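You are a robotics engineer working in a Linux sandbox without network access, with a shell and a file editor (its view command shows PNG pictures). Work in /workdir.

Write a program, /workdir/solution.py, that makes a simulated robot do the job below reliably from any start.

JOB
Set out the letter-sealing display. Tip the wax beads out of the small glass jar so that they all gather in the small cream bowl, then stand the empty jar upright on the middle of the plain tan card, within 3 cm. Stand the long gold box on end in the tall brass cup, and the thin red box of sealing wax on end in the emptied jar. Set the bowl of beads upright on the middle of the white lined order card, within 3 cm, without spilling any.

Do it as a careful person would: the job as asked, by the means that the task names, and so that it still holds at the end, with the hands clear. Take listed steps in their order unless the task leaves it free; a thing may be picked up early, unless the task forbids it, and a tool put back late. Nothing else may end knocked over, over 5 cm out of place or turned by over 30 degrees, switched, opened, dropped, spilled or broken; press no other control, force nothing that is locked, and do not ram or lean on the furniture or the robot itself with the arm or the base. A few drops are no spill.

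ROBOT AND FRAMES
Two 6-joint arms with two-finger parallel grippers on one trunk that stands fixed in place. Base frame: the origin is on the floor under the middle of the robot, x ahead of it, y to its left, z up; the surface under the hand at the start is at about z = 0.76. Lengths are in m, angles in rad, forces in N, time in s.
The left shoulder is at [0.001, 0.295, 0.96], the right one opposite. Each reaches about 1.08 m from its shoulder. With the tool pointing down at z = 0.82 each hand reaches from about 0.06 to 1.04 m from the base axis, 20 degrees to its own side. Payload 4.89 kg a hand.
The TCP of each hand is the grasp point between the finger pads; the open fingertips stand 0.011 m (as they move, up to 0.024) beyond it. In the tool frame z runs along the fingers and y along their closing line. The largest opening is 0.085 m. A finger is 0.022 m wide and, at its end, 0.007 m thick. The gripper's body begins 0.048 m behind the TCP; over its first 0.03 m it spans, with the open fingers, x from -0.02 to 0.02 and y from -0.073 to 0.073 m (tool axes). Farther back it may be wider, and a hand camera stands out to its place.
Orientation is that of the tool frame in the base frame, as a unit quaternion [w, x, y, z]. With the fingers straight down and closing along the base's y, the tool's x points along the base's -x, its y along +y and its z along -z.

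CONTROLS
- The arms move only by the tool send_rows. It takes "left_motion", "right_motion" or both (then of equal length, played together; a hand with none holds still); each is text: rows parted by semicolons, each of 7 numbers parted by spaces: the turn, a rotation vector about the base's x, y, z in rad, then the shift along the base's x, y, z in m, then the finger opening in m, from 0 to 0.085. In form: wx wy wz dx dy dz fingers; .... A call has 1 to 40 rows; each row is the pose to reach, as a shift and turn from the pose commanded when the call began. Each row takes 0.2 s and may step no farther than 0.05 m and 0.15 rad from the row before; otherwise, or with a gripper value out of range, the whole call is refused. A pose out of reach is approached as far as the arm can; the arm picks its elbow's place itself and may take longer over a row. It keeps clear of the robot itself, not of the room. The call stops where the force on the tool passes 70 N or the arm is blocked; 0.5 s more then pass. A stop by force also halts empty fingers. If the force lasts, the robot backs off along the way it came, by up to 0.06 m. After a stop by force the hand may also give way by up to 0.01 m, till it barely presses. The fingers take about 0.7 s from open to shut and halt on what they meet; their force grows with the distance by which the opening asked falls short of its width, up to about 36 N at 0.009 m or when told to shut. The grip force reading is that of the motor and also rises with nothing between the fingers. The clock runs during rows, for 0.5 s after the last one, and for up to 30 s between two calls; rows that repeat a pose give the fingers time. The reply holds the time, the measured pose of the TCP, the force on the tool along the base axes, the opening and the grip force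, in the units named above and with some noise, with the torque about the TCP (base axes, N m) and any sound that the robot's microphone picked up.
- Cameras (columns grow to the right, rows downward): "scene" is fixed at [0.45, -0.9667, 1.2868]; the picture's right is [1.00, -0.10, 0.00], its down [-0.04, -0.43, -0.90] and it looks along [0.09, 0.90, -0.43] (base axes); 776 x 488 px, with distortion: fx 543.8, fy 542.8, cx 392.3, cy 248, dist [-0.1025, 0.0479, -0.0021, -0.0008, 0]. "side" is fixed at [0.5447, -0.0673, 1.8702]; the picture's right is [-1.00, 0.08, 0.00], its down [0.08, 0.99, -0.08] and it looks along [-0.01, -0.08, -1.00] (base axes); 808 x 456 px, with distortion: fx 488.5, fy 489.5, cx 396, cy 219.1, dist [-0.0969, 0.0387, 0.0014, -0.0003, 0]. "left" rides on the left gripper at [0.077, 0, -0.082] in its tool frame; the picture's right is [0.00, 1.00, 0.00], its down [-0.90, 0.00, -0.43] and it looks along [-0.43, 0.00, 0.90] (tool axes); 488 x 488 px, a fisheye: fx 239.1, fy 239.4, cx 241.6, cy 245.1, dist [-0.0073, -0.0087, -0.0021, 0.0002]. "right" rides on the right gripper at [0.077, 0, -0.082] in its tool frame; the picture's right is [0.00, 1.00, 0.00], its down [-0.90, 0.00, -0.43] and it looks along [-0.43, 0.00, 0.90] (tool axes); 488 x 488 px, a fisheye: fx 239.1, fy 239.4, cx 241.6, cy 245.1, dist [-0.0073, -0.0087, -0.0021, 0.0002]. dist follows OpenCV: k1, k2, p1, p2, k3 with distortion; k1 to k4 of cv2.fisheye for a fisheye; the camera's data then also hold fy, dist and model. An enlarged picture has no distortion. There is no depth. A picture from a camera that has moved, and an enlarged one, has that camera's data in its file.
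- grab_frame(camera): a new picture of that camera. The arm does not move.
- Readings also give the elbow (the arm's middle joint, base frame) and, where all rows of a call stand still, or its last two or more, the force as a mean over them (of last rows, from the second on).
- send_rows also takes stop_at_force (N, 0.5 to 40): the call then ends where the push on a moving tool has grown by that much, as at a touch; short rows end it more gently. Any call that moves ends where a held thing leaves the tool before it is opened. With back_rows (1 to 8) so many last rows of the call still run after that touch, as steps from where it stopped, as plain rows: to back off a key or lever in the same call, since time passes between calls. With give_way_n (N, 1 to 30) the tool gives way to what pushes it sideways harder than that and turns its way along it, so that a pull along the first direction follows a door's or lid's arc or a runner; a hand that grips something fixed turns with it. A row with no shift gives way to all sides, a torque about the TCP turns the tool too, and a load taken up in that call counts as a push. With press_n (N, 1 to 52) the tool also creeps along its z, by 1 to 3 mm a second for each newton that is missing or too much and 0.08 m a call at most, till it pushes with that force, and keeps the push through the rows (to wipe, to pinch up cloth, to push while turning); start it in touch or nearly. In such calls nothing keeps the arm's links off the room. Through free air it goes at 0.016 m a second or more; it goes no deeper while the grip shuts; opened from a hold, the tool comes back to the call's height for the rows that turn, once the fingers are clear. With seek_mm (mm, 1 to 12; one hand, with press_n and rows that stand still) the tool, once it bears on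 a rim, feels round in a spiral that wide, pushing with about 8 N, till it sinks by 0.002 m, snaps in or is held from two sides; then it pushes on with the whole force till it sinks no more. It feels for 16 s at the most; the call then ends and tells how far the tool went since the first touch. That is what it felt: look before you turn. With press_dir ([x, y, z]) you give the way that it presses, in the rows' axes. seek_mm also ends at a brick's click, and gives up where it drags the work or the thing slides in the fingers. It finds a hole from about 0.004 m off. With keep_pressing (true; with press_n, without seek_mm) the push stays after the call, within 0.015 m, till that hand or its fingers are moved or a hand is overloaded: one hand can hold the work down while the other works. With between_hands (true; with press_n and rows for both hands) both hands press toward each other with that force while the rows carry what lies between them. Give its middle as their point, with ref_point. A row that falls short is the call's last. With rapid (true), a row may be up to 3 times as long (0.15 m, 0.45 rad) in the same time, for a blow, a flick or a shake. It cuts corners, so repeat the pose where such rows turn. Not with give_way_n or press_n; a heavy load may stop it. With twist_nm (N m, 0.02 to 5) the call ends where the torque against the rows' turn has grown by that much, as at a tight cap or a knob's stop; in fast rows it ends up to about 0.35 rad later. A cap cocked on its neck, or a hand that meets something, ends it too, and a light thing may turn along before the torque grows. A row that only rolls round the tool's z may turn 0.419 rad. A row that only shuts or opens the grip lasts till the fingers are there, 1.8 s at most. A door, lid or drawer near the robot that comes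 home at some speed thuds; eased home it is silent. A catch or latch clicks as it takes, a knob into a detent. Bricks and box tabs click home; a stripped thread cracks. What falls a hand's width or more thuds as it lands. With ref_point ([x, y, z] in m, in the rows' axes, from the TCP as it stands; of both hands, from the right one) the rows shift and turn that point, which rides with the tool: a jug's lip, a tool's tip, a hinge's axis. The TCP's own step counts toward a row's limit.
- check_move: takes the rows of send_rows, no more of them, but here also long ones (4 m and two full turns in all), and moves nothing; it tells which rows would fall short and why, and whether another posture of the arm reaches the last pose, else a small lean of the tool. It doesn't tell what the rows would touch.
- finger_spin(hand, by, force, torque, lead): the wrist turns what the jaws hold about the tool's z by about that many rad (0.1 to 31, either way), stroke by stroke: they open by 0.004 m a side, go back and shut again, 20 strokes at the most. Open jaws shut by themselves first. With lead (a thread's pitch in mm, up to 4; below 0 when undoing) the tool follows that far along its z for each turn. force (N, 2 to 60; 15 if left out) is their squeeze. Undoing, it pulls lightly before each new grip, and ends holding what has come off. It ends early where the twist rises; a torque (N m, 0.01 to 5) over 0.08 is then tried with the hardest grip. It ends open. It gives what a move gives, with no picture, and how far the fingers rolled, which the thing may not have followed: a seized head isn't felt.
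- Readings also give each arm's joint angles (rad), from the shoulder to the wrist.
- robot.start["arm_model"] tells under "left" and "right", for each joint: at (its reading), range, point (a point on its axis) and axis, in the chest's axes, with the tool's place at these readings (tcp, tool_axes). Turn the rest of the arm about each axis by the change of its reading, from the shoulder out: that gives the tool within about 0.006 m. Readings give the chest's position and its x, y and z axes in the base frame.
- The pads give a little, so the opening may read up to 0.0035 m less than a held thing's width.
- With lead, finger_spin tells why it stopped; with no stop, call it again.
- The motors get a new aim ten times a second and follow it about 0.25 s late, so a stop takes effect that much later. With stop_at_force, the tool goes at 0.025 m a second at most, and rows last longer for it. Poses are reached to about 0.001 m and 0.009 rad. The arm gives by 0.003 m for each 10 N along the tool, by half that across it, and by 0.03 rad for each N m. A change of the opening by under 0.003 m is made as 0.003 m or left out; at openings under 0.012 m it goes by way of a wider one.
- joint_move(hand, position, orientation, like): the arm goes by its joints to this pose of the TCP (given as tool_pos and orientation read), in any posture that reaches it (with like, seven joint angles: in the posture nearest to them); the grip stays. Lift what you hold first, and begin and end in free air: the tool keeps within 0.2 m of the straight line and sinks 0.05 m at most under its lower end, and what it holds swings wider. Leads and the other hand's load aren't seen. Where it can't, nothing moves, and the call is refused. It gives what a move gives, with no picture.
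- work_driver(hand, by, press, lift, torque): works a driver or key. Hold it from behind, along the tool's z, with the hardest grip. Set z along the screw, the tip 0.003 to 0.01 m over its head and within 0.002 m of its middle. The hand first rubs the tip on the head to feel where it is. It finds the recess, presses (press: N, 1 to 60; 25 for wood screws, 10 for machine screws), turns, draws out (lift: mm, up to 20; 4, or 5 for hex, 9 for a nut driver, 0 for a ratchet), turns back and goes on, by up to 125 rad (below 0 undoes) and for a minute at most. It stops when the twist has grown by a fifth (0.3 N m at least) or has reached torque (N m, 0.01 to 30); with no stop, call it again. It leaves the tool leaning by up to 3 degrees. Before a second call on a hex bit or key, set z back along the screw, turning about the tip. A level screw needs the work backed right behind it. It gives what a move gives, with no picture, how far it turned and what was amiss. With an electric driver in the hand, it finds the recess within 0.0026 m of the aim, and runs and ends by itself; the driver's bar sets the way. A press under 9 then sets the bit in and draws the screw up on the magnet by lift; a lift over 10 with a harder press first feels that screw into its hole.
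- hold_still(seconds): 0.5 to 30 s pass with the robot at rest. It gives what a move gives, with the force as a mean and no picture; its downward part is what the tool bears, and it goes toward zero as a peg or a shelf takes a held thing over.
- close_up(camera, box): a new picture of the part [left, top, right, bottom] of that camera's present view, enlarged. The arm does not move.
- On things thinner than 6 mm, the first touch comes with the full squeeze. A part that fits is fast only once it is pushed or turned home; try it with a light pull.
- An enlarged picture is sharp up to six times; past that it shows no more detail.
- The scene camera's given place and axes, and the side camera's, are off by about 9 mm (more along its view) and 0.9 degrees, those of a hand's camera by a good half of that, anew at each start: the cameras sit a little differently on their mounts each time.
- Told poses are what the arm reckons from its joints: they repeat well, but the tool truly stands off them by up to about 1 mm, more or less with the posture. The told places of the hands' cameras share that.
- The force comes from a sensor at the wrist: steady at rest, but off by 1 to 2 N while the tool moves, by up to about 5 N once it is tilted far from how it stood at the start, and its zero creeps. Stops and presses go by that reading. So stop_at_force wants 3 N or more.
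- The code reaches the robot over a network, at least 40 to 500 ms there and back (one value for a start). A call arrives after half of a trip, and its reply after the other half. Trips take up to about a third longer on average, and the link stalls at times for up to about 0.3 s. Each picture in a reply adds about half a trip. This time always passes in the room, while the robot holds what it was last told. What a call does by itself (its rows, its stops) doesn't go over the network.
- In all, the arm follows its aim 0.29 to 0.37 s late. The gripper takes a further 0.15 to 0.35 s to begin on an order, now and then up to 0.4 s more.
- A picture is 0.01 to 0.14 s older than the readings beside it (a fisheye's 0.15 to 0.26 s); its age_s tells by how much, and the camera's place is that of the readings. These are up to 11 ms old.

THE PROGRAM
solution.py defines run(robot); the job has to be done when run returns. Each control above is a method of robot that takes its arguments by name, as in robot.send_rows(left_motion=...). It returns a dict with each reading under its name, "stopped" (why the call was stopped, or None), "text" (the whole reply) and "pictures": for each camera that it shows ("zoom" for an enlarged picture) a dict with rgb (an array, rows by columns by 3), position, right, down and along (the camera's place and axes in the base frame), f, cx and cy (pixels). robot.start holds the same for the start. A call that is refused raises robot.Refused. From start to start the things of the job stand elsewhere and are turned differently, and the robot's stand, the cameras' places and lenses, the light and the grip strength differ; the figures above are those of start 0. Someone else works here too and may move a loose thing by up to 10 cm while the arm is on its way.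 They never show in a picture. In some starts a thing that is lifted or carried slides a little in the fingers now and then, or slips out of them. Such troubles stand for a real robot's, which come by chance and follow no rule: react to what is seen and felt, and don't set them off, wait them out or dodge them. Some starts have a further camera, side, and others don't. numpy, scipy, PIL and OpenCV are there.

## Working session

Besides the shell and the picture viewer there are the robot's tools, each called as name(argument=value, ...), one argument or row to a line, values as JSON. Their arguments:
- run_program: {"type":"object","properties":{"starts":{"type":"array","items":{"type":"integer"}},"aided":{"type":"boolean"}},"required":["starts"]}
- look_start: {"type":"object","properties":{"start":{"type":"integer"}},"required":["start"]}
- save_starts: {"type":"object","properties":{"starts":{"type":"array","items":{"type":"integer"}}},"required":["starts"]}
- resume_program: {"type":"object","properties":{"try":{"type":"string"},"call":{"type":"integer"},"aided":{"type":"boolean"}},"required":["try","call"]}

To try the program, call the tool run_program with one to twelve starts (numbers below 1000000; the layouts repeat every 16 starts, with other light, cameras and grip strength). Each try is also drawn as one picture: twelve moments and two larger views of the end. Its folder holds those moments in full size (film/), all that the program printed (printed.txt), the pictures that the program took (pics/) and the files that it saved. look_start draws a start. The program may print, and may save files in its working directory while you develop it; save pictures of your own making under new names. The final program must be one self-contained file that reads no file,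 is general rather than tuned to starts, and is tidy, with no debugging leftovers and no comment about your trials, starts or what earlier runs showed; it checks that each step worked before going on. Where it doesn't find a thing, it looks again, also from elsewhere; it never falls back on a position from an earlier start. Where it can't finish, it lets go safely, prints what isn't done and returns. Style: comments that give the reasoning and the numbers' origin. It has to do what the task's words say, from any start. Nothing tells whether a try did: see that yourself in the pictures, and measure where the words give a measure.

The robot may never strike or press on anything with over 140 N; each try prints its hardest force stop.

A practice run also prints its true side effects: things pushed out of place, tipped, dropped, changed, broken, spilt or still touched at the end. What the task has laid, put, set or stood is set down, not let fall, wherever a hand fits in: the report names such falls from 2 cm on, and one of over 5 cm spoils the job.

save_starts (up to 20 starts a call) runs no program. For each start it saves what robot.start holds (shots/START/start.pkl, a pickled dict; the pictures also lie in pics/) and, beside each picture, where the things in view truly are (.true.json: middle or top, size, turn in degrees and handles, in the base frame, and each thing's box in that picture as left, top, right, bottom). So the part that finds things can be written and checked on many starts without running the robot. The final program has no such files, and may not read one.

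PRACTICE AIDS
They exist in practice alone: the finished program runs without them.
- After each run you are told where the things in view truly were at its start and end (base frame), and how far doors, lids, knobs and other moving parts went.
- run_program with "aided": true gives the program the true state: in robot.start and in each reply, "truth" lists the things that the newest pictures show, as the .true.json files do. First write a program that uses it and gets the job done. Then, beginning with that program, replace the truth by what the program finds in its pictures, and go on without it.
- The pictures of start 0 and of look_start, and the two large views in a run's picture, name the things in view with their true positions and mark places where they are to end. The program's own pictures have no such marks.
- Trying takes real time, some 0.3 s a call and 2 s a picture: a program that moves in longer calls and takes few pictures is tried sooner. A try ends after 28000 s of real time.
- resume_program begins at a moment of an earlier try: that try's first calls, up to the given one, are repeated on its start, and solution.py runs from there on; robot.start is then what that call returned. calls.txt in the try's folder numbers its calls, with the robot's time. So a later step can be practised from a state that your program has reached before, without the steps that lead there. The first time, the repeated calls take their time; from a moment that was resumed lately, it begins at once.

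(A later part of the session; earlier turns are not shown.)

```bash
cd /workdir && cat dev/p1_arm.py dev/p4_plan.py
```

```text
# ---------------------------------------------------------------- one arm

class Arm:
    """Kinematics, motion and camera of one arm. The left arm is the mirror image of the right one."""

    def __init__(self, robot, side):
        self.robot, self.side = robot, side
        self.mirror = np.array([1.0, 1.0 if side == "right" else -1.0, 1.0])
        model = robot.start["arm_model"][side]
        point, axis = np.array(model["point"]), np.array(model["axis"])
        across = lambda v: norm(v - (v @ axis[1]) * axis[1])
        self.base = (point[0] + robot.start["chest position"]) * self.mirror
        self.upper, self.fore = across(point[3] - point[1]), across(point[4] - point[3])
        self.offset = abs((point[5] - point[0]) @ axis[1])
        self.wrist = abs((point[6] - point[5]) @ axis[5])
        self.hand = abs((model["tcp"] - point[5]) @ axis[6])
        self.limits = np.delete(np.array(model["range"]), 2, 0)
        self.reply = robot.start
        self.p, self.R = self.measured()
        self.opening = min(OPEN, self.width)
        eye, axes = camera_pose(robot.start["pictures"][side])
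        self.camera, self.mount = (self.R.T @ (eye - self.p), self.R.T @ axes), np.zeros(6)
        self.pixels = min(robot.start["pictures"][side]["rgb"].shape[:2])
        self.grip = self.load = None  # how the fingers hold what, the latter as a Thing in the tool frame
        self.trail = []  # the poses passed since the last one in free air

    def read(self, name):
        return np.array(self.reply[f"{self.side}_{name}"])

    @property
    def width(self):
        return float(self.read("width"))

    @property
    def pose(self):
        return self.p, self.R

    def holding(self):
        """Empty fingers go on to the opening asked: 10 mm under the load's width, or shut."""
        return self.load is not None and self.width > max(self.grip.width - 0.005, 0.002)

    def measured(self):
        return self.read("tool_pos"), Rotation.from_quat(np.roll(self.read("orientation"), -1)).as_matrix()

    def solve(self, p, R):
        """Joint angles (elbow up, wrist as at the start) and the links as balls; None out of reach."""
        x, z = R[:, 0] * self.mirror, R[:, 2] * self.mirror
        w = p * self.mirror - self.hand * z - self.base
        out = np.hypot(w[0], w[1])
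        if out < self.offset + 0.02:
            return None
        pan = np.arctan2(w[1], w[0]) - np.arcsin(self.offset / out)
        u, n = level(pan), level(pan + np.pi / 2)
        e = cross(z, n)
        e /= norm(e) + 1e-12
        v = w - self.wrist * e
        bend = ((v @ u) ** 2 + v[2] ** 2 - self.upper ** 2 - self.fore ** 2) / (2 * self.upper * self.fore)
        if abs(bend) > 1:
            return None
        elbow = np.arccos(bend)
        lift = np.arctan2(v @ u, v[2]) - np.arctan2(self.fore * np.sin(elbow), self.upper + self.fore * bend)
        q = np.array([pan, lift, elbow, lift + elbow - np.arctan2(-e[2], e @ u),
                      np.arccos(min(max(z @ n, -1), 1)), np.arctan2(x @ cross(e, z), -x @ e)])
        joints = np.array([UP, self.offset * n, self.upper * (np.sin(lift) * u + np.cos(lift) * UP), v, w])
        return q, np.column_stack([(LINKS[:, :5] @ joints + self.base) * self.mirror, LINKS[:, 5]])

    def axes_at(self, q):
        """The tool's axes at these joint angles."""
        u, n = level(q[0]), level(q[0] + np.pi / 2)
        pitch = q[1] + q[2] - q[3]
        e = np.cos(pitch) * u - np.sin(pitch) * UP
        z = np.sin(q[4]) * cross(n, e) + np.cos(q[4]) * n
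        x = (np.sin(q[5]) * cross(e, z) - np.cos(q[5]) * e) * self.mirror
        z = z * self.mirror
        return np.column_stack([x, cross(z, x), z])

    def slack(self, q):
        """Least angle left before a joint's limit, a stretched elbow or a flat wrist, over rows of angles."""
        return min(np.min(q - self.limits[:, 0]), np.min(self.limits[:, 1] - q), np.min(q[:, 2]) - 0.2,
                   np.pi / 2 - np.max(abs(q[:, 4] - np.pi / 2)) - 0.25)

    def play(self, poses, **options):
        """Send poses as rows; returns why the robot stopped, or None."""
        for first in range(0, len(poses), 40):
            part = poses[first:first + 40]
            rows = [[*turn_of(R @ self.R.T), *(p - self.p), self.opening] for p, R in part]
            text = ";".join(" ".join(f"{v:.5f}" for v in row) for row in rows)
            try:
                self.reply = self.robot.send_rows(**{self.side + "_motion": text}, **options)
            except self.robot.Refused as refusal:
                return str(refusal)
            p, R = self.measured()
            off = [norm(p - q) / 0.006 + norm(turn_of(R @ S.T)) / 0.04 for q, S in part]
            self.trail.append(self.pose)
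            if self.reply["stopped"] or off[-1] > 1.5:
                self.trail += part[:int(np.argmin(off))]
                self.p, self.R = p, R
                return self.reply["stopped"] or "it fell short"
            self.trail += part[:-1]
            self.p, self.R = part[-1]
        return None

    def follow(self, path, speed=0.2, spin=0.6, **options):
        """Follow a fine list of poses at up to `speed` m/s and `spin` rad/s, easing in and out."""
        path = [self.pose] + list(path)
        legs = [max(norm(b[0] - a[0]) / speed, norm(turn_of(b[1] @ a[1].T)) / spin, 1e-6)
                for a, b in zip(path, path[1:])]
        clock = np.concatenate([[0], np.cumsum(legs)])
        count = int(np.ceil(clock[-1] / 0.2)) + (2 if clock[-1] > 0.3 else 0)
        index = np.arange(count)
        pace = np.minimum(np.minimum(index + 1, count - index), 3).astype(float)
        poses = []
        for t in np.cumsum(pace) / pace.sum() * clock[-1]:
            k = min(np.searchsorted(clock, t) - 1, len(legs) - 1)
            (p0, R0), (p1, R1), s = path[k], path[k + 1], (t - clock[k]) / legs[k]
            poses.append((p0 + s * (p1 - p0), turn(s * turn_of(R1 @ R0.T)) @ R0))
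        return self.play(poses, **options)

    def go(self, path, **options):
        """Follow a path on which nothing should be met."""
        stopped = self.follow(path, **options)
        if stopped:
            raise Trouble(f"the {self.side} arm stopped: {stopped}")

    def back_out(self):
        """Return to free air the way the hand came."""
        way_back, self.trail = self.trail[::-1], []
        if way_back:
            self.follow(way_back, speed=0.05, spin=0.3)
        self.trail = []

    def fingers(self, opening):
        self.opening = float(np.clip(opening, 0, OPEN))
        self.play([self.pose] * 2)
        return self.width

    def look(self):
        """A picture at rest: the arm lags by 0.4 s and a fisheye picture by up to 0.3 s more."""
        self.reply = self.robot.hold_still(seconds=0.5)
        picture = self.robot.grab_frame(camera=self.side)["pictures"][self.side]
        return View(picture, self.camera, self.mount, min(self.width, OPEN))

    def close_up(self, pixels):
        """An enlarged picture of the part of the last view that holds these pixels."""
        box = np.concatenate([pixels.min(0) - 4, pixels.max(0) + 4]).clip(0, self.pixels)
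        picture = self.robot.close_up(camera=self.side, box=[int(edge) for edge in box])["pictures"]["zoom"]
        return View(picture, self.camera, self.mount, min(self.width, OPEN))


# The links as balls. A row weighs five vectors (up, the shoulder's side offset, the elbow, and the two
# wrist joints) and ends with a radius: the stand and upper arm (7 rows), the forearm (4), the wrist (3).
LINKS = np.array([(-0.1, 0, 0, 0, 0, 0.075), (0, 0, 0, 0, 0, 0.075)]
                 + [(0, 1, s, 0, 0, 0.068) for s in np.linspace(0, 1, 5)]
                 + [(0, -s, 1 - s, s, 0, 0.05) for s in (0, 0.25, 0.5, 0.75)]
                 + [(0, -1, 0, 1, 0, 0.062), (0, 0, 0, 1, 0, 0.062), (0, 0, 0, 0, 1, 0.062)])


# ---------------------------------------------------------------- keeping clear

def gaps(balls, others):
    """For each ball, the gap to the nearest of the others."""
    apart = norm(balls[..., :, None, :3] - others[..., None, :, :3], axis=-1)
    return (apart - others[..., None, :, 3]).min(-1) - balls[..., 3]


def parked(arm):
    """Where an arm waits while the other one works: high up, out at its own side."""
    return np.array([0.36, -0.52, 1.15]) * arm.mirror, leaning(0, 0, False)


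class Space:
    """What one arm has to keep clear of: the table and what is on it, the wall and the robot itself."""

    def __init__(self, arm, other, relief, things, wall):
        self.arm, self.relief, self.things, self.wall = arm, relief, things, wall
        self.other = np.vstack([other.solve(*parked(other))[1], placed(hand_balls(OPEN)[-9:], *parked(other))])

    def room(self, points):
        """How far points are from the things in the room."""
        x, z = points[..., 0], points[..., 2] - TABLE
        # The plate that carries the arms reaches to x = 0.17 and stands 0.04 m above the table.
        # Tall things along the wall rise out of the relief; until there is one, stay above its reach.
        found = [outside(x - 0.17, z - 0.04), outside(self.wall - x, 0.24 - z),
                 self.relief.gap(points) if self.relief else z - 0.18]
        return np.min(found + [thing.gap(points) for thing in self.things], axis=0)

    def risk(self, poses, balls, smooth=False):
        """Near 0 for poses with room to spare, about 1 where it gets tight, infinite where it can't be done."""
        solved = []
        for pose in poses:
            solved.append(self.arm.solve(*pose))
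            if solved[-1] is None:
                return np.inf
        q, links = (np.array(part) for part in zip(*solved))
        slack = self.arm.slack(q)
        # A jump of a joint means that it would have to pass through its limit.
        if slack < 0 or np.max(abs(np.diff(q, axis=0)), initial=0) > (0.7 if smooth else 2.5):
            return np.inf
        moving = np.concatenate([[placed(balls, *pose) for pose in poses], links[:, 7:]], axis=1)
        radius = moving[0, :, 3]
        gap = np.minimum(self.room(moving[..., :3]), moving[..., 2] - TABLE + 0.002) - radius
        large = radius > 0.01
        hand = large & (np.arange(len(radius)) < len(balls))
        gap[:, large] = np.minimum(gap[:, large], gaps(moving[:, large], self.other) - 0.02)
        own = min(gaps(moving[:, hand], links[:, :11]).min(), gaps(links[:, -3:], links[:, :6]).min())
        #DBG
        self.last = (slack, gap.min(0), own)
        #END
        # The relief is good to 4 mm: by that much a finger may seem to overlap it and still fit.
        if gap.min() < -0.004 or gap[:, large].min() < -0.001 or own < 0.008:
            return np.inf
        # Large parts are known less well and want more room: clear plastic hardly shows in the relief.
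        return (np.exp(-gap[:, ~large].min() / 0.004) * 2 + np.exp(-gap[:, large].min() / 0.008) * 3
                + np.exp(-gap[:, large].min() / 0.03) + np.exp(-own / 0.015) + 2 * np.exp(-slack / 0.1))

    def detour(self, pose, other):
        """A small cost for how far the joints have to turn between two poses."""
        ends = [self.arm.solve(*end) for end in (pose, other or pose)]
        return 0.1 * norm(ends[0][0] - ends[1][0]) if all(ends) else 0.0

    def route(self, goal):
        """The least roundabout of several arcs to a pose that has room all along.

        An upright load is only turned about the plumb line. Otherwise the wrist turns joint by joint,
        which keeps it inside its limits.
        """
        (p0, R0), (p1, R1), arm = self.arm.pose, goal, self.arm
        load = arm.load.balls(0.025, 0.002) if arm.load else np.zeros((0, 4))
        balls = np.vstack([hand_balls(arm.opening), load])
        upright = bool(arm.load and arm.load.kind.round)
        if arm.solve(p0, R0) is None or arm.solve(p1, R1) is None:
            raise Trouble(f"the {arm.side} arm doesn't reach that far")
        q0, q1 = arm.solve(p0, R0)[0], arm.solve(p1, R1)[0]
        shares = np.linspace(0, 1, int(8 + norm(p1 - p0) / 0.025 + abs(q1 - q0).max() / 0.25))[1:]
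        if upright:
            change = R1 @ R0.T
            yaw = np.arctan2(change[1, 0], change[0, 0])
            rest = turn_of(turn(-yaw * UP) @ change)
            turns = [[turn(s * angle * UP) @ turn(s * rest) @ R0 for s in shares]
                     for angle in (yaw, yaw - np.copysign(2 * np.pi, yaw))]
        else:
            turns = [[arm.axes_at(q0 + s * (q1 - q0)) for s in shares]]
        aside = level(np.arctan2(*(p1 - p0)[1::-1]) + np.pi / 2)
        # A vessel is carried low, so it rather goes round a thing than over it, be that early or late on its way.
        bulges = [(side, peak) for side in (-0.05, 0.05, -0.1, 0.1, -0.16, 0.16, -0.23, 0.23)
                  for peak in ((0.5, 0.25, 0.75) if upright else (0.5,))]
        arcs = sorted(((10 if upright else 1) * lift + abs(side) + 0.5 * k, lift, side, peak, k)
                      for lift in (0, 0.02, 0.04, 0.07, 0.11, 0.16) for k in range(len(turns))
                      for side, peak in [(0, 0.5)] + bulges)
        ends = self.risk([goal], balls) + min(self.risk([arm.pose], balls), 3)
        best, least = None, np.inf
        for detour, lift, side, peak, k in arcs:
            if detour + ends / 2 > least:
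                break
            out = side * np.sin(np.interp(shares, (0, peak, 1), (0, np.pi / 2, np.pi)))
            up = lift * np.interp(shares, (0, 0.25, 0.75, 1), (0, 1, 1, 0))
            places = p0 + np.column_stack([shares, out, up]) @ [p1 - p0, aside, UP]
            path = list(zip(places, turns[k]))
            cost = detour + max(self.risk(path, balls, smooth=True), ends / 2)
            if arm.load and cost < least:
                # A load may sag in the fingers, so it had better have nothing close under it either.
                under = np.array([placed(load, p - (0.012 if upright else 0.025) * UP, R)[:, :3] for p, R in path])
                steps = norm(np.diff(places, axis=0, prepend=[p0]), axis=1)
                cost += 3 * steps @ np.exp(-self.room(under).min(1).clip(0) / 0.01)
            if cost < least:
                best, least = path, cost
        if best is None:
            raise Trouble(f"the {arm.side} arm has no free way")
        return best


# ---------------------------------------------------------------- ways to hold, pour and set down

HEADINGS = rad(np.arange(0, 360, 12))
FLOOR = 0.004  # thickness of the jar's and the cup's bottom


class Grip:
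    """A way to hold a kind of thing, given by the tool's pose in the thing's own frame."""

    def __init__(self, kind, spot, axes, width, opening, way_in, cost=0.0):
        self.load = Thing(kind, np.zeros(3)).in_hand(np.array(spot), axes)
        self.width, self.opening, self.cost = width, opening, cost
        self.release = opening if kind.round else width + 0.005
        self.way_in = np.array(way_in) @ axes  # stops on the way, in the tool frame

    def poses(self, thing):
        p, R = thing.tool_pose(self.load)
        return [(p + R @ stop, R) for stop in self.way_in]

    def way_out(self, p, R):
        """The way from a load that was let go: back as the hand came, but straight up off a box in a vessel."""
        if self.load.kind.round:
            return [(p + R @ stop, R) for stop in self.way_in[::-1]]
        return [(p + rise * UP, R) for rise in (0, 0.05, 0.11)]


def grips(kind):
    if kind is JAR:
        # From the side, so that the jar can be tipped right over in front of the hand. The TCP stays
        # 5 mm short of the axis and 33 mm under the rim, which leaves the palm 8 mm of room.
        return [Grip(kind, (-0.005, 0, -0.033), leaning(0, rad(lean), True), 0.064, OPEN,
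                     [(-0.05, 0, 0.09), (-0.025, 0, 0.05), (0, 0, 0)], cost) for lean, cost in ((60, 0), (52, 0.3))]
    if kind is BOWL:
        # The bowl is wider than the jaws: pinch its wall. That leans out by 13 degrees and is straight
        # for 28 mm under the rim; the tips take 25 mm of it, which is still well above the beads.
        slope = turn(rad(13) * level(np.pi / 2))
        return [Grip(kind, (0.053, 0, -0.001), slope @ leaning(side, 0, False), 0.005, 0.022,
                     [(0.0125, 0, 0.1), (0.0085, 0, 0.0375), (0, 0, 0)]) for side in (np.pi / 2, -np.pi / 2)]
    # A box is taken near one end, so that the fingers stay above the vessel's rim. The fingers lean
    # toward the other end; a quarter turn later they point forward and down, which reaches farthest.
    return box_grips(kind, (0.002, 0.006, 0.012, 0.022), (22, 29, 36, 43))


def box_grips(kind, insets, leans, spares=(0.0045, 0.008, 0.014), bites=(0.018, 0.023, 0.028)):
    """Grips across a box, by how far from its end they are, the fingers' lean in degrees, the spare
    opening on the way in, and how far the pads' lowest corners reach down the box's sides."""
    length, width = kind.size
    found = []
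    for inset, lean, spare, bite in product(insets, rad(leans), spares, {min(b, kind.height - 0.002) for b in bites}):
        over = tip_reach(width) * np.cos(lean) + 0.011 * abs(np.sin(lean)) - bite
        cost = 2 * np.exp(-spare / 2 / 0.004) + 60 * (0.028 - bite) + 1.5 * np.exp(-inset / 0.008)
        found.append(Grip(kind, (inset - length / 2, 0, over), leaning(0, lean, True), width, width + spare,
                          [(0, 0, 0.1), (0, 0, 0.045), (0, 0, 0)], cost))
    return found


def spins(thing):
    """The same thing, turned in all the ways that make no difference to it."""
    if thing.kind.round:
        return [Thing(thing.kind, thing.top, turn(heading * UP)) for heading in HEADINGS]
    return [thing.moved(0, angle * UP) for angle in (0, np.pi)]


# The pouring lip's way: tilt in degrees, distance short of the bowl's middle, height over its rim.
# The jar's flank passes 5 mm over the near rim, so the beads fall as little as they can.
POUR = np.array([(0, 0.075, 0.06), (25, 0.042, 0.05), (45, 0.024, 0.04), (60, 0.016, 0.029), (75, 0.014, 0.0165),
                 (90, 0.012, 0.006), (105, 0.012, 0.005), (125, 0.012, 0.006)])


def pouring(load, bowl, heading, tilts):
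    """Tool poses that tip the jar over the bowl, away from the hand."""
    poses = []
    for tilt in tilts:
        short, over = (np.interp(tilt, POUR[:, 0], POUR[:, k]) for k in (1, 2))
        axes = turn(heading * UP) @ turn(rad(tilt) * level(np.pi / 2))
        lip = bowl.top - short * level(heading) + over * UP
        poses.append(Thing(JAR, lip - 0.032 * axes[:, 0], axes).tool_pose(load))
    return poses


def standing(load, target, heading):
    """The tool pose at which its load stands on a card, or on end in a vessel."""
    kind = load.kind
    if kind.round:
        return Thing(kind, target.top + kind.height * UP, turn(heading * UP)).tool_pose(load)
    axes = turn(heading * UP) @ turn(np.pi / 2 * level(np.pi / 2))
    # The cup has room to stand the box 6 mm toward its far side, which lets the fingers in deeper.
    middle = target.top + (FLOOR - target.kind.height + kind.size[0] / 2) * UP
    aside = kind.height / 2 - (0.006 if target.kind is CUP else 0)
    return Thing(kind, middle + aside * axes[:, 2], axes).tool_pose(load)


def sinking(load, target, heading, opening):
    """The lowest pose at which the opened hand stays 3 mm off a vessel's wall, and how far the load then hangs."""
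    p, R = standing(load, target, heading)
    if load.kind.round:
        return p, R, 0.0
    hand = placed(hand_balls(opening), p, R)
    # The wall lies between 5 mm inside and 1 mm outside the bright line of the rim.
    beside = np.maximum(abs(target.beside(hand[:, :3]) + 0.002) - 0.003, 0)
    over = np.sqrt(np.maximum((hand[:, 3] + 0.003) ** 2 - beside ** 2, 0))
    hang = max(0.0, np.max(np.where(over > 0, target.top[2] + over - hand[:, 2], 0)))
    return p + hang * UP, R, hang
```

```bash
cd /workdir && sed -n 1,330p dev/p5_job.py
```

```text
# ---------------------------------------------------------------- the job

KINDS = {"jar": [JAR], "bowl": [BOWL], "cup": [CUP], "tan card": [TAN_CARD], "order card": [ORDER_CARD],
         "gold box": GOLD_BOX, "red box": RED_BOX}
# What goes where, in the order asked; the jar is emptied on its way.
STEPS = {"jar": "tan card", "gold box": "cup", "red box": "jar", "bowl": "order card"}

# Where the right hand's camera looks over the table from (the left one's is mirrored): its place, the
# hand's heading and lean in degrees, and whether the camera is on top. The turns between the views
# are what shows how the camera sits.
SURVEY = [((0.36, -0.25, 1.14), 0, 0, False), ((0.42, -0.04, 1.12), 20, 0, False),
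          ((0.60, -0.20, 1.12), 0, 8, False), ((0.60, -0.06, 1.12), -70, 20, True),
          ((0.84, -0.08, 1.10), -10, 32, True), ((0.86, -0.22, 1.10), 45, 32, True),
          ((0.76, -0.14, 1.12), 70, 25, True), ((0.68, -0.34, 1.12), 90, 25, True),
          ((0.50, -0.36, 1.12), 110, 25, True)]


def cheapest(options):
    return min(options, key=lambda option: option[0])


class Job:
    def __init__(self, robot):
        self.arms = [Arm(robot, side) for side in ("right", "left")]
        self.relief = None
        self.things = {}  # by name, where each thing stands or last stood
        self.lost = set()  # those that have to be looked for before going on
        self.boxed = set()  # the boxes that stand in their vessels
        self.held = None  # the name of what is in a hand
        self.panel = None  # how wide the face of a held box shows
        self.stops = 0  # how often the hand was stopped since it took that
        self.missed = []  # the places and openings of grasps that have failed since the last good one
        self.mishaps = Counter()
        self.poured = False

    def contents(self, vessel):
        return [box for box in self.boxed if STEPS[box] == vessel]

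    def place(self, name, thing):
        for box in self.contents(name):
            self.things[box] = self.things[box].moved(thing.top - self.things[name].top)
        self.things[name] = thing

    # ---- moving about

    def other(self, arm):
        return self.arms[arm is self.arms[0]]

    def space(self, arm, *without):
        without = (*without, self.held, *self.contents(self.held))
        things = [thing for name, thing in self.things.items() if name not in without and thing.kind.solid]
        wall = max([0.97] + [thing.top[0] for thing in self.things.values()]) + 0.035
        return Space(arm, self.other(arm), self.relief, things, wall)

    def park(self, arm):
        if norm(arm.p - parked(arm)[0]) > 0.01:
            arm.go(self.space(arm).route(parked(arm)))
            arm.trail = []

    def travel(self, arm, goal):
        """Take an empty hand through free air; the other arm makes way first."""
        self.park(self.other(arm))
        arm.go(self.space(arm).route(goal))
        arm.trail = []

    # ---- looking

    def survey(self):
        """Look the table over with both hands, to find the things and what stands in the way."""
        views = []
        for arm in self.arms:
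            own = []
            for place, heading, lean, camera_up in SURVEY:
                R = leaning(rad(heading) * arm.mirror[1], rad(lean), camera_up)
                self.travel(arm, (np.array(place) * arm.mirror - R @ arm.camera[0], R))
                own.append(arm.look())
            arm.mount = calibrate(own)
            views += own
        self.take_in(views)

    def take_in(self, views):
        for name, kinds in KINDS.items():
            score, self.things[name] = find(kinds, views)
            if score < CERTAIN:
                self.lost.add(name)
            #DBG
            note("found", name, self.things[name], score=score)
            #END
        self.relief = Relief(views, [thing for name, thing in self.things.items() if name not in self.lost])

    def watch(self, place, earlier=()):
        """Look down on a place with the hand that gets there best, from elsewhere than in earlier views."""
        options = []
        for arm in self.arms:
            space, balls = self.space(arm), hand_balls(OPEN)
            for heading, lean, back, rise in product(HEADINGS[::2], rad([0, 15, 30]), (0, 0.07, 0.14), (0, 0.05, 0.1)):
                R = leaning(heading, lean, True)
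                eye = np.array([*place[:2], TABLE + 0.26 + rise]) - back * level(heading)
                pose = eye - R @ arm.camera[0], R
                cost = 5 * back + 3 * rise + norm(pose[0] - arm.p) + space.detour(pose, arm.pose)
                cost += sum(2 * np.exp(-norm(eye - view.eye) / 0.05) for view in earlier)
                options.append((cost + space.risk([pose], balls), arm, pose))
        _, arm, pose = cheapest(options)
        self.travel(arm, pose)
        return arm.look()

    def uncover(self, view, name):
        """Where its vessel hides a card, no outline is to be expected."""
        for vessel, card in STEPS.items():
            if card == name and vessel not in (*ENDS, *self.lost, self.held):
                view.hide(self.things[vessel].balls())

    def seek(self, name):
        """Look for a thing over the place where it was last, then round that place, then all over the table."""
        last, views, before = self.things[name].top, [], None
        around = [last, last] + [last + 0.12 * level(heading) for heading in rad([180, 270, 90, 0])]
        for place in around + list(product((0.35, 0.6, 0.85), (-0.3, 0, 0.3))):
            views.append(self.watch(place, views))
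            self.uncover(views[-1], name)
            score, thing = find(KINDS[name], views, last if len(views) <= len(around) else None, 0.2)
            #DBG
            note("seek", name, thing, views[-1], score=score)
            #END
            # A fair match will do once a further view bears it out, unless something else is known to stand there.
            fair = score > SURE and before is not None and track(before, views[-1]) and thing.apart(before) < 0.005
            if score > CERTAIN or (fair and (thing.kind.round or self.relief.gap(thing.top) > 0)):
                self.place(name, thing)
                self.relief.leave_out([thing])
                self.lost.remove(name)
                return
            before = thing
        raise Trouble(f"the {name} isn't to be seen")

    def spot(self, view, name):
        """Look for a thing where it was, else near there; returns how far it has moved, None if it isn't seen."""
        last = self.things[name]
        self.uncover(view, name)
        thing, score = track(last, view), 1.0
        if thing is None:
            score, thing = find(KINDS[name], [view], last.top)
        #DBG
        note("spot", name, thing, view, last, score=score)
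        #END
        moved = thing.apart(last) if thing.kind is last.kind else np.inf
        # Even a poor match is no chance when the best of a whole search lies just where the thing was.
        if score < (0.3 if moved < 0.004 else SURE if last.kind.round else CERTAIN):
            return None
        if moved > 0.01:
            self.relief.leave_out([thing])
        # Heights are good to 2 mm, and a slanting line of sight turns that into an error of place.
        sight = view.eye - thing.top
        slant = norm(sight[:2]) / sight[2]
        if slant < 0.65 or moved > 0.003 + 0.002 * slant:
            self.place(name, thing)
        return moved

    def box_in_hand(self, arm, view):
        """A held box as a close-up shows it. When it slips, it swings down about the pads' lowest corners."""
        taken, last = (load.carried(view.tool_at, view.tool_axes) for load in (arm.grip.load, arm.load))
        pads, (length, width) = view.tool_at + view.tool_axes @ [-0.008, 0, 0.017], taken.kind.size
        corners = np.array(list(product((-0.15 * length, length / 2 + 0.025), (-0.8 * width, 0.8 * width), [0])))
        guesses = [taken.swung(pads, swing * taken.axes[:, 1]) for swing in rad([0, 25, 50] if self.panel else [0])]
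        # A guess had better be 10 degrees short of the swing than beyond it, where the view grazes its face.
        for box in sorted(guesses, key=lambda guess: -guess.axes[:, 0] @ last.axes @ [1, 0, 0.18]):
            near = arm.close_up(view.pixel(box.world(corners)))
            found = stripe(box, near, self.panel or width - 2 * taken.kind.border)
            #DBG
            note("zoom", None, from_stripe(box, near, *found, self.panel or found[1].mean()) if found else box, near, box, score=stripe.last[2] if found else -1, panel=self.panel)
            #END
            if found:
                # At the first look the box still lies on the table, so the face shows at its true size.
                self.panel = self.panel or found[1].mean()
                seen = from_stripe(box, near, *found, self.panel)
                if seen.axes[:, 0] @ box.axes[:, 0] > np.cos(rad(30)):
                    # Its weight only draws it outward; if it seems to have slid in, a crease was taken for its end.
                    inward = (box.top - pads) @ box.axes[:, 0] - (seen.top - pads) @ seen.axes[:, 0]
                    return seen.moved(inward * seen.axes[:, 0]) if inward > 0.007 else seen
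        return last

    def check_load(self, arm):
        """Measure how the load lies in the fingers now; returns the view, with the load masked out."""
        view = arm.look()
        if not arm.holding():
            raise Trouble(f"the {self.held} slipped out of the fingers")
        tool = view.tool_at, view.tool_axes
        load = arm.load.carried(*tool)
        if load.kind.round:
            load = settled(load, view, empty=self.held == "jar" and self.poured and not self.contents("jar"))
        else:
            load = self.box_in_hand(arm, view)
        #DBG
        note("held", None, load, view, arm.load.carried(*tool))
        #END
        arm.load = load.in_hand(*tool)
        view.hide(load.balls())
        return view

    # ---- choosing

    def best_pour(self, space, load, near=None):
        """(cost, heading) of the best way to pour; the shorter the full jar's way there, the better."""
        balls = np.vstack([hand_balls(0.064), load.balls(0.03, 0.002)])
        ways = [(heading, pouring(load, self.things["bowl"], heading, POUR[:, 0])) for heading in HEADINGS]
        return cheapest((space.risk(poses, balls) + space.detour(poses[0], near)
                         + 4 * norm(poses[0][0] - self.things["jar"].top), heading) for heading, poses in ways)

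    def best_stand(self, space, grip, load, target, near=None):
        """(cost, heading) of the best way to stand a load on or in its target, and to get away again."""
        balls = hand_balls(grip.opening)
        options = []
        for heading in HEADINGS:
            p, R = standing(load, target, heading)
            hang = options[0][2] if options else sinking(load, target, heading, grip.release)[2]
            poses = grip.way_out(p + hang * UP, R)
            options.append((space.risk(poses, balls) + space.detour(poses[0], near) + 40 * hang + (hang / 0.016) ** 4, heading, hang))
        return cheapest(options)[:2]

    def doubt(self, grip, thing):
        """A cost for coming in at about the same place and with about the same opening as a grasp that failed."""
        return sum(1.5 * np.exp(-norm(grip.poses(thing)[0][0] - p) / 0.02 - abs(grip.opening - opening) / 0.003)
                   for p, opening in self.missed)

    def best_grasp(self, name, choice, later):
        """(cost, arm, grip, the thing turned to suit) of the best way to take a thing, from a choice of grips.

        later(arm, grip) gives the cost of what is to follow, and the pose at which that begins.
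        """
        thing, options = self.things[name], []
        for arm in self.arms:
            space = self.space(arm, name)
            for grip in choice:
                balls = hand_balls(grip.opening)
                ways = [(grip.cost + space.risk(grip.poses(spun), balls) + self.doubt(grip, spun), spun)
                        for spun in spins(thing)]
                options.append((cheapest(ways)[0], arm, grip, space, ways))
        best = (np.inf, None, None, None)
        for least, arm, grip, space, ways in sorted(options, key=lambda option: option[0]):
            if least < best[0]:
                rest, pose = later(arm, grip)
                best = cheapest([best] + [(cost + rest + space.detour(grip.poses(spun)[-1], pose), arm, grip, spun)
                                          for cost, spun in ways])
        return best

    def any_grasp(self, name):
        """The best way to take a box that will barely leave the table, for which nearly any grip will do."""
        choice = box_grips(self.things[name].kind, (0.003, 0.008, 0.02, 0.035, 0.05), (-12, 0, 15, 30))
        return self.best_grasp(name, choice, lambda arm, grip: (0.0, None))

    def to_stand(self, name, target):
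        def later(arm, grip):
            cost, heading = self.best_stand(self.space(arm, name, target), grip, grip.load, self.things[target])
            return cost, standing(grip.load, self.things[target], heading)
        return later

    def to_pour(self, arm, grip):
        cost, heading = self.best_pour(self.space(arm, "jar", "bowl"), grip.load)
        cost += self.to_stand("jar", "tan card")(arm, grip)[0]
        return cost, pouring(grip.load, self.things["bowl"], heading, [0])[0]

    def best_shift(self, arm, neighbour):
        """The best short, straight way for a held box to where it and its neighbour have room for a finger."""
        box, space, spaces = self.things[self.held], self.space(arm), [self.space(each) for each in self.arms]
        body, usual = box.balls(0.01, 0)[:, :3], box_grips(box.kind, [0.008], [29], [0.007], [0.023])[0]
        options = [(np.inf, np.zeros(3))]
        for heading, far in product(HEADINGS, (0.007, 0.012, 0.018, 0.025, 0.035, 0.05)):
            shift = far * level(heading)
            apart = neighbour.gap(body + shift).min()
            if apart > 0.021 and min(space.room(body + s * shift).min() for s in (0.5, 1)) > -0.002:
                now = space.risk([(arm.p + shift, arm.R)], hand_balls(arm.grip.release))
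                later = min(each.risk(usual.poses(spun.moved(shift)), hand_balls(usual.opening))
                            for each, spun in product(spaces, spins(box)))
                tight = np.exp(-space.room(body + shift).min() / 0.004) + 2 * np.exp((0.021 - apart) / 0.005)
                options.append((now / 2 + later + tight + 5 * far, shift))
        return cheapest(options)[1]

    def best_rest(self, arm):
        """The best pose for setting the load down again, within 25 mm of where it was taken from.

        A box that has swung down in the fingers can't be laid flat; it is set on its far edge.
        """
        origin, space, balls = self.things[self.held], self.space(arm), hand_balls(arm.grip.release)
        body, options = origin.balls(0.01, 0)[:, :3], []
        edge = origin.world(np.array([origin.kind.size[0] / 2, 0, -origin.kind.height]))
        for heading, far in [(0, 0), *product(HEADINGS[::3], (0.007, 0.015, 0.025))]:
            shift = far * level(heading)
            tight = 3 * np.exp(-space.room(body + shift).min() / 0.004)
            for tilt in rad([0] if origin.kind.round else [0, 15, 30, 45, 60]):
                p, R = origin.swung(edge, tilt * origin.axes[:, 1]).moved(shift).tool_pose(arm.load)
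                risk = space.risk([(p, R), (p + 0.05 * UP, R)], balls)
                options.append((min(risk, 100) + tight + 20 * far + 8 * tilt, (p, R)))
        return cheapest(options)[1]

    # ---- handling

    def take(self, name, grasp):
        """Grasp a thing. It or a neighbour may be moved meanwhile, so look again at each stop on the way in."""
        cost, arm, grip, thing = grasp
        #DBG
        note("grasp", name, cost, arm, grip, thing)
        #END
        if cost == np.inf:
            self.lost.add(name)
            raise Trouble(f"there is no room to take the {name}")
        self.missed.append((grip.poses(thing)[0][0], grip.opening))
        self.travel(arm, grip.poses(thing)[0])
        arm.fingers(grip.opening)
        for stop, pace in ((1, dict(speed=0.06)), (2, dict(speed=0.02, stop_at_force=4))):
            view = arm.look()
            moved = self.spot(view, name)
            if moved is None or moved > 0.008:
                self.lost.add(name)
                raise Trouble(f"the {name} isn't where it was")
            for other, last in list(self.things.items()):
                near = other not in (name, *self.boxed) and last.kind.solid and norm(last.top - thing.top) < 0.25
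                if near and (self.spot(view, other) or 0) > 0.01:
                    raise Trouble(f"the {other} has been moved")
            thing = cheapest((norm(turn_of(spun.axes @ thing.axes.T)), spun) for spun in spins(self.things[name]))[1]
            arm.go([grip.poses(thing)[stop]], **pace)
        width = arm.fingers(0)
        #DBG
        note("width", width, arm.read("grip_force"))
        #END
        if abs(width - grip.width) > 0.0035:
            arm.fingers(grip.opening)
            self.lost.add(name)
            raise Trouble(f"the fingers closed to {1000 * width:.0f} mm on the {name}")
        arm.opening = max(0.0, width - 0.01)
        arm.grip, arm.load, arm.trail = grip, grip.load, []
```

```bash
cd /workdir && sed -n 331,610p dev/p5_job.py; cat dev/dbg.py
```

```text
        self.things[name], self.held, self.panel, self.stops, self.missed = thing, name, None, 0, []
        return arm

    def carry(self, arm, target, choose, hover):
        """Bring the load to its target in legs of some 12 cm, with a look at both after each.

        choose(space) gives the cost and heading of the best way to end; hover(heading) is where that begins.
        Returns that heading, and whether the target was seen from there.
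        """
        heading, path = None, []
        for _ in range(12):
            load = arm.load
            moved = self.spot(self.check_load(arm), target)
            # A slide of 13 mm leaves a vessel half of its bite; just off the table, a fresh grasp is soon had.
            # A box whose far end has come down by 55 mm hangs by a corner.
            just_lifted = arm.load.carried(*arm.pose).apart(self.things[self.held]) < 0.03
            if arm.load.apart(arm.grip.load) > (0.013 if just_lifted and load.kind.round else 0.055):
                self.lost.add(self.held)
                raise Trouble(f"the {self.held} has slid in the fingers")
            if heading is None or max(moved or 0, 2 * arm.load.apart(load)) > 0.01:
                (cost, heading), path = choose(self.space(arm, target)), []
                #DBG
                note("aim", target, cost, np.degrees(heading))
                #END
                if cost == np.inf:
                    raise Trouble(f"there is no room at the {target}")
            p, R = hover(heading)
            if norm(p - arm.p) < 0.008 and norm(turn_of(R @ arm.R.T)) < 0.1:
                return heading, moved is not None
            path = path or self.space(arm).route((p, R))
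            legs = np.ceil(sum(norm(b[0] - a[0]) for a, b in zip(path, path[1:])) / 0.12 + 0.01)
            count = int(np.ceil(len(path) / legs))
            arm.go(path[:count], speed=0.1, spin=0.45)
            arm.trail, path = [], path[count:]
        raise Trouble(f"the {self.held} didn't get to the {target}")

    def lower(self, arm, p, R, beyond):
        """Sink to a pose and up to `beyond` past it, till the load is felt to touch; returns the height left."""
        if not arm.follow([(p + 0.006 * UP, R)], speed=0.02, stop_at_force=4):
            arm.follow([(p - beyond * UP, R)], speed=0.005, stop_at_force=3)
        #DBG
        note("down", arm.p[2] - p[2], arm.read("wrist_force"), arm.read("wrist_torque"))
        note("low", None, arm.load.carried(*arm.pose), arm.look())
        #END
        if not arm.holding():
            raise Trouble(f"the {self.held} slipped out of the fingers")
        return arm.p[2] - p[2]

    def let_go(self, arm):
        grip, thing, shut = arm.grip, arm.load.carried(*arm.pose), arm.opening
        self.place(self.held, thing if self.held in self.boxed else thing.grounded())
        self.held = arm.grip = arm.load = None
        # Fingers that fall short of their opening have jammed inside a rim, and would lift the vessel with them.
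        for _ in range(3):
            if arm.fingers(grip.release) > grip.release - 0.0009:
                break
            #DBG
            note("JAM", arm.width)
            #END
            arm.fingers(shut)
            arm.follow([(arm.p + 0.004 * UP, arm.R)], speed=0.02)
        else:
            arm.fingers(grip.width + 0.002)
        #DBG
        note("released", arm.width, grip.release)
        #END
        arm.follow(grip.way_out(*arm.pose)[1:], speed=0.04)
        arm.trail = []

    def put_back(self, arm):
        """Set the load down about where it was taken from; with no way there, straight down."""
        name = self.held
        self.check_load(arm)
        p, R = self.best_rest(arm)
        try:
            arm.go(self.space(arm).route((p + (0.07 if name in ENDS else 0.022) * UP, R)), speed=0.1, spin=0.45)
        except Trouble:
            p, R = arm.p - (arm.load.carried(*arm.pose).balls(0.02, 0)[:, 2].min() - TABLE) * UP, arm.R
        self.lower(arm, p, R, 0.006)
        self.let_go(arm)
        self.lost.add(name)

    def shift(self, name, grasp, neighbour):
        """Move a box a little aside."""
        arm = self.take(name, grasp)
        (p, R), shift = arm.pose, self.best_shift(arm, self.things[neighbour])
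        #DBG
        note("shift", shift)
        #END
        arm.go([(p + 0.004 * UP, R)], speed=0.02)
        arm.follow([(p + shift + 0.004 * UP, R)], speed=0.02, stop_at_force=4)
        arm.follow([(arm.p - 0.008 * UP, R)], speed=0.005, stop_at_force=3)
        self.let_go(arm)
        if self.spot(arm.look(), name) is None:
            self.lost.add(name)
            raise Trouble(f"the {name} isn't where it was put")

    def fetch(self, name, target):
        """Take a thing and lift it; beside a box, first make room for an open finger (14 mm and 5 mm of play)."""
        def plan():
            later = self.to_stand(name, target) if self.poured else self.to_pour
            return self.best_grasp(name, grips(self.things[name].kind), later)

        if name in ENDS:
            other, = set(ENDS) - {name}
            if self.things[name].gap(self.things[other].balls(0.01, 0)[:, :3]).min() < 0.019:
                self.shift(other, self.any_grasp(other), name)
            # A grasp costs about 4 more where the fingers have no play at all; then the box is first drawn out.
            if plan()[0] > self.any_grasp(name)[0] + 5.5:
                self.shift(name, self.any_grasp(name), other)
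        arm = self.take(name, plan())
        self.check_load(arm)
        # A vessel only has to clear the table; a box has to come out from between its neighbours.
        p, R = arm.pose
        rises = [0.055 * UP, 0.09 * UP - 0.03 * R[:, 2]] if name in ENDS else [0.022 * UP]
        arm.go([(p + rise, R) for rise in rises], speed=0.05)
        arm.trail = []
        return arm

    def pour(self, arm):
        way = lambda heading, first, last: pouring(arm.load, self.things["bowl"], heading, np.linspace(first, last, 13))
        heading, _ = self.carry(arm, "bowl", lambda space: self.best_pour(space, arm.load, arm.pose),
                                lambda heading: way(heading, 0, 0)[0])
        # At 45 degrees nothing runs out yet, and the camera looks straight down on the bowl.
        arm.go(way(heading, 0, 45), speed=0.06, spin=0.3)
        moved = self.spot(self.check_load(arm), "bowl")
        if moved is None or moved > 0.01:
            raise Trouble("the bowl isn't under the jar")
        arm.go(way(heading, 45, 125), speed=0.03, spin=0.1)
        arm.play([arm.pose] * 5)
        arm.go(way(heading, 125, 0), speed=0.08, spin=0.45)
        arm.trail = []
        self.poured = True

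    def put(self, arm, name, target):
        """Stand the load on or in its target, let go and draw back."""
        grip, is_box = arm.grip, name in ENDS

        def choose(space):
            return self.best_stand(space, grip, arm.load, self.things[target], arm.pose)

        def hover(heading):
            p, R = standing(arm.load, self.things[target], heading)
            return p + (self.things[target].kind.height + 0.015 if is_box else 0.022) * UP, R

        # The red box has only 4 mm of play in the jar's mouth. If it meets the rim, try that much to either side.
        for aside in (0, -0.004, 0.004):
            heading, seen = self.carry(arm, target, choose, hover)
            # The load may hide a card, which is checked afterwards; but no box goes down on a guess.
            if is_box and not seen:
                raise Trouble(f"the {target} isn't under the {name}")
            p, R, hang = sinking(arm.load, self.things[target].moved(aside * level(heading)), heading, grip.release)
            #DBG
            note("hang", hang, aside)
            #END
            arm.go([(np.append(p[:2], arm.p[2]), R)], speed=0.03, spin=0.2)
            # Fingers that meet the rim a little early leave the box only a short way to settle.
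            if self.lower(arm, p, R, 0.0 if hang > 0.002 else 0.004 if is_box else 0.012) + hang < 0.02:
                self.boxed |= {name} & set(ENDS)
                return self.let_go(arm)
            arm.back_out()
        self.lost.add(target)
        raise Trouble(f"the {name} didn't go down far enough")

    def missing(self, view, vessel, other):
        """Which of the two a view doesn't show in place: a vessel, or else the box in it or the card under it."""
        if self.spot(view, vessel) is None:
            return vessel
        if other in ENDS:
            score, _ = find([ENDS[other]], [view], self.things[vessel].top, 0.03)
            #DBG
            note("end", other, None, view, score=score)
            #END
            return other if score < 0.4 else None
        #DBG
        note("beads", vessel, beads(self.things[vessel], view))
        #END
        if vessel == "jar" and not self.contents(vessel) and beads(self.things[vessel], view) > 0.008:
            self.poured = False
        return other if self.spot(view, other) is None else None

    def verify(self, name, target):
        """See from above that a step has come out right; what one view doesn't show, two more may."""
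        vessel, other = (target, name) if name in ENDS else (name, target)
        views = []
        for _ in range(3):
            views.append(self.watch(self.things[vessel].top, views))
            missing = self.missing(views[-1], vessel, other)
            if missing is None:
                return
        self.boxed.discard(missing)
        self.lost.add(missing)

    # ---- the whole

    def undone(self):
        """The steps that are still to do; a vessel counts as placed within 2 of the 3 cm allowed."""
        def done(name, target):
            if name in ENDS:
                return name in self.boxed
            return (self.poured and name != self.held and not self.lost & {name, target}
                    and norm(self.things[name].top[:2] - self.things[target].top[:2]) < 0.02)
        return [(name, target) for name, target in STEPS.items() if not done(name, target)]

    def advance(self):
        """Do what comes next, from whatever state things are in; returns whether the job is seen to be done."""
        arm = next((arm for arm in self.arms if arm.load), None)
        if self.relief is None:
            self.survey()
        elif arm and (self.lost or self.held != self.undone()[0][0]):
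            self.put_back(arm)
        elif self.lost:
            self.seek(min(self.lost))
        elif self.undone():
            name, target = self.undone()[0]
            arm = arm or self.fetch(name, target)
            if not self.poured:
                self.pour(arm)
            self.put(arm, name, target)
            self.verify(name, target)
        else:
            # Someone may have moved a thing since it was set out.
            for name in ("gold box", "red box", "jar"):
                self.verify(name, STEPS[name])
            return not self.undone() and not self.lost
        return False

    def recover(self):
        """After a mishap, get the hands back into free air and note what has to be looked for."""
        for arm in self.arms:
            if arm.load:
                #DBG
                note("mishap", self.held, arm.load.carried(*arm.pose), arm.look())
                note("width", arm.width, arm.read("grip_force"), arm.p)
                #END
                name = self.held
                arm.fingers(arm.opening)
                self.stops += 1
                if not arm.holding():
                    self.let_go(arm)
                    self.lost.add(name)
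                elif self.stops > 1:
                    self.lost.add(STEPS[name] if self.poured else "bowl")
            arm.back_out()

    def attempt(self, action, *arguments):
        try:
            return action(*arguments)
        except Trouble as trouble:
            print("Mishap:", trouble)
            self.mishaps[str(trouble)] += 1
            #DBG
            note("TROUBLE", trouble)
            #END
            self.recover()
            return False


def run(robot):
    job = Job(robot)
    # A job without mishaps takes 6 rounds; each mishap takes 2 to 4 more. One that keeps coming back ends it.
    for _ in range(40):
        done = job.attempt(job.advance)
        if done or max(job.mishaps.values(), default=0) >= 4:
            break
    for arm in job.arms:
        if arm.load:
            job.attempt(job.put_back, arm)
        job.attempt(job.park, arm)
    if not done:
        left = ([] if job.poured else ["beads to bowl"]) + [f"{name} to {target}" for name, target in job.undone()]
        print("Not done:", ", ".join(left + [f"finding the {name}" for name in sorted(job.lost)]) or "the last check")


# DEV ONLY
import pickle, time
np.set_printoptions(precision=4, suppress=True, linewidth=170)
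TRUE = {'jar':'wax bead jar','bowl':'small bowl','cup':'brass cup','tan card':'kraft card','order card':'order card','gold box':'gold sticker box','red box':'sealing wax box'}
KNAME = {'glass jar':'jar','cream bowl':'bowl','brass cup':'cup'}
LOG, TRUTH, STATE = [], {}, {'n': 0, 't': 0}
def middle(t):
    return t.top - t.axes[:, 2] * (t.kind.height - 0.004 if t.kind is CUP else t.kind.height / 2)
def off(t):
    T = TRUTH.get(TRUE[KNAME.get(t.kind.name, t.kind.name)])
    if not T: return ''
    return ' err[%.1f %.1f %.1f] tilt %s' % (*(1000 * (middle(t) - T.get('centre', T.get('top')))), T.get('tilt'))
def ser(t):
    if t is None: return None
    return (t.kind.name, t.kind.size, t.kind.height, t.top, t.axes, 0)
def say(*a):
    open('log.txt', 'a').write('#%d t%.0f ' % (STATE['n'], STATE['t']) + ' '.join(str(x) for x in a) + '\n')
def note(what, *a, score=None, **kw):
    if what in ('found', 'spot', 'held', 'low', 'seek', 'mishap', 'zoom', 'end'):
        name, t = a[:2]
        extra = '' if score is None else ' s%.2f' % score
        if what == 'held':
            extra += '/%.0f d%.1f turn %.1f' % (np.degrees(np.arccos(t.axes[2, 2].clip(-1, 1))), 1000 * norm(middle(t) - middle(a[3])), np.degrees(norm(turn_of(t.axes @ a[3].axes.T))))
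        if what == 'zoom': say('zoom', extra, 'panel %.2f' % (1000 * (kw['panel'] or 0)))
        else: say(what, name or t.kind.name, ('NONE' if t is None else '%s' % middle(t) + off(t)) + extra)
        if len(a) > 2:
            v = a[2]
            LOG.append(dict(what=what, name=name, n=STATE['n'], thing=ser(t), prior=ser(a[3]) if len(a) > 3 else None, truth=dict(TRUTH), score=score, **kw,
                            view={k: (x.astype(np.uint8) if k in ('rgb', 'free') else x) for k, x in v.__dict__.items()}))
    elif what == 'grasp':
        name, cost, arm, grip, thing = a
        if arm is None: return say('grasp', name, 'INF')
        p, R = grip.poses(thing)[-1]
        say('grasp', name, 'cost %.2f' % cost, arm.side, 'head %.0f lean %.0f open %.3f' % (np.degrees(np.arctan2(thing.axes[1, 0], thing.axes[0, 0])), np.degrees(np.arccos(-R[2, 2])), grip.opening), p)
    else:
        say(what, *[('%.4f' % x if isinstance(x, float) else x) for x in a])
class Spy:
    def __init__(self, robot): self.r = robot; self.start = robot.start; self.Refused = robot.Refused
    def __getattr__(self, k):
        def call(**kw):
            out = getattr(self.r, k)(**kw)
            STATE['n'] += 1; STATE['t'] = out.get('time', STATE['t'])
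            for t in out.get('truth', []): TRUTH[t['name']] = t
            if out.get('stopped'): say('STOP', k, out['stopped'][:75])
            for line in out.get('text', '').splitlines():
                if 'sound' in line.lower() or 'heard' in line.lower(): say('SOUND', line)
            return out
        return call
_run = run
def run(robot):
    try: _run(Spy(robot))
    finally:
        say('end'); pickle.dump(LOG, open('log.pkl', 'wb'))
```

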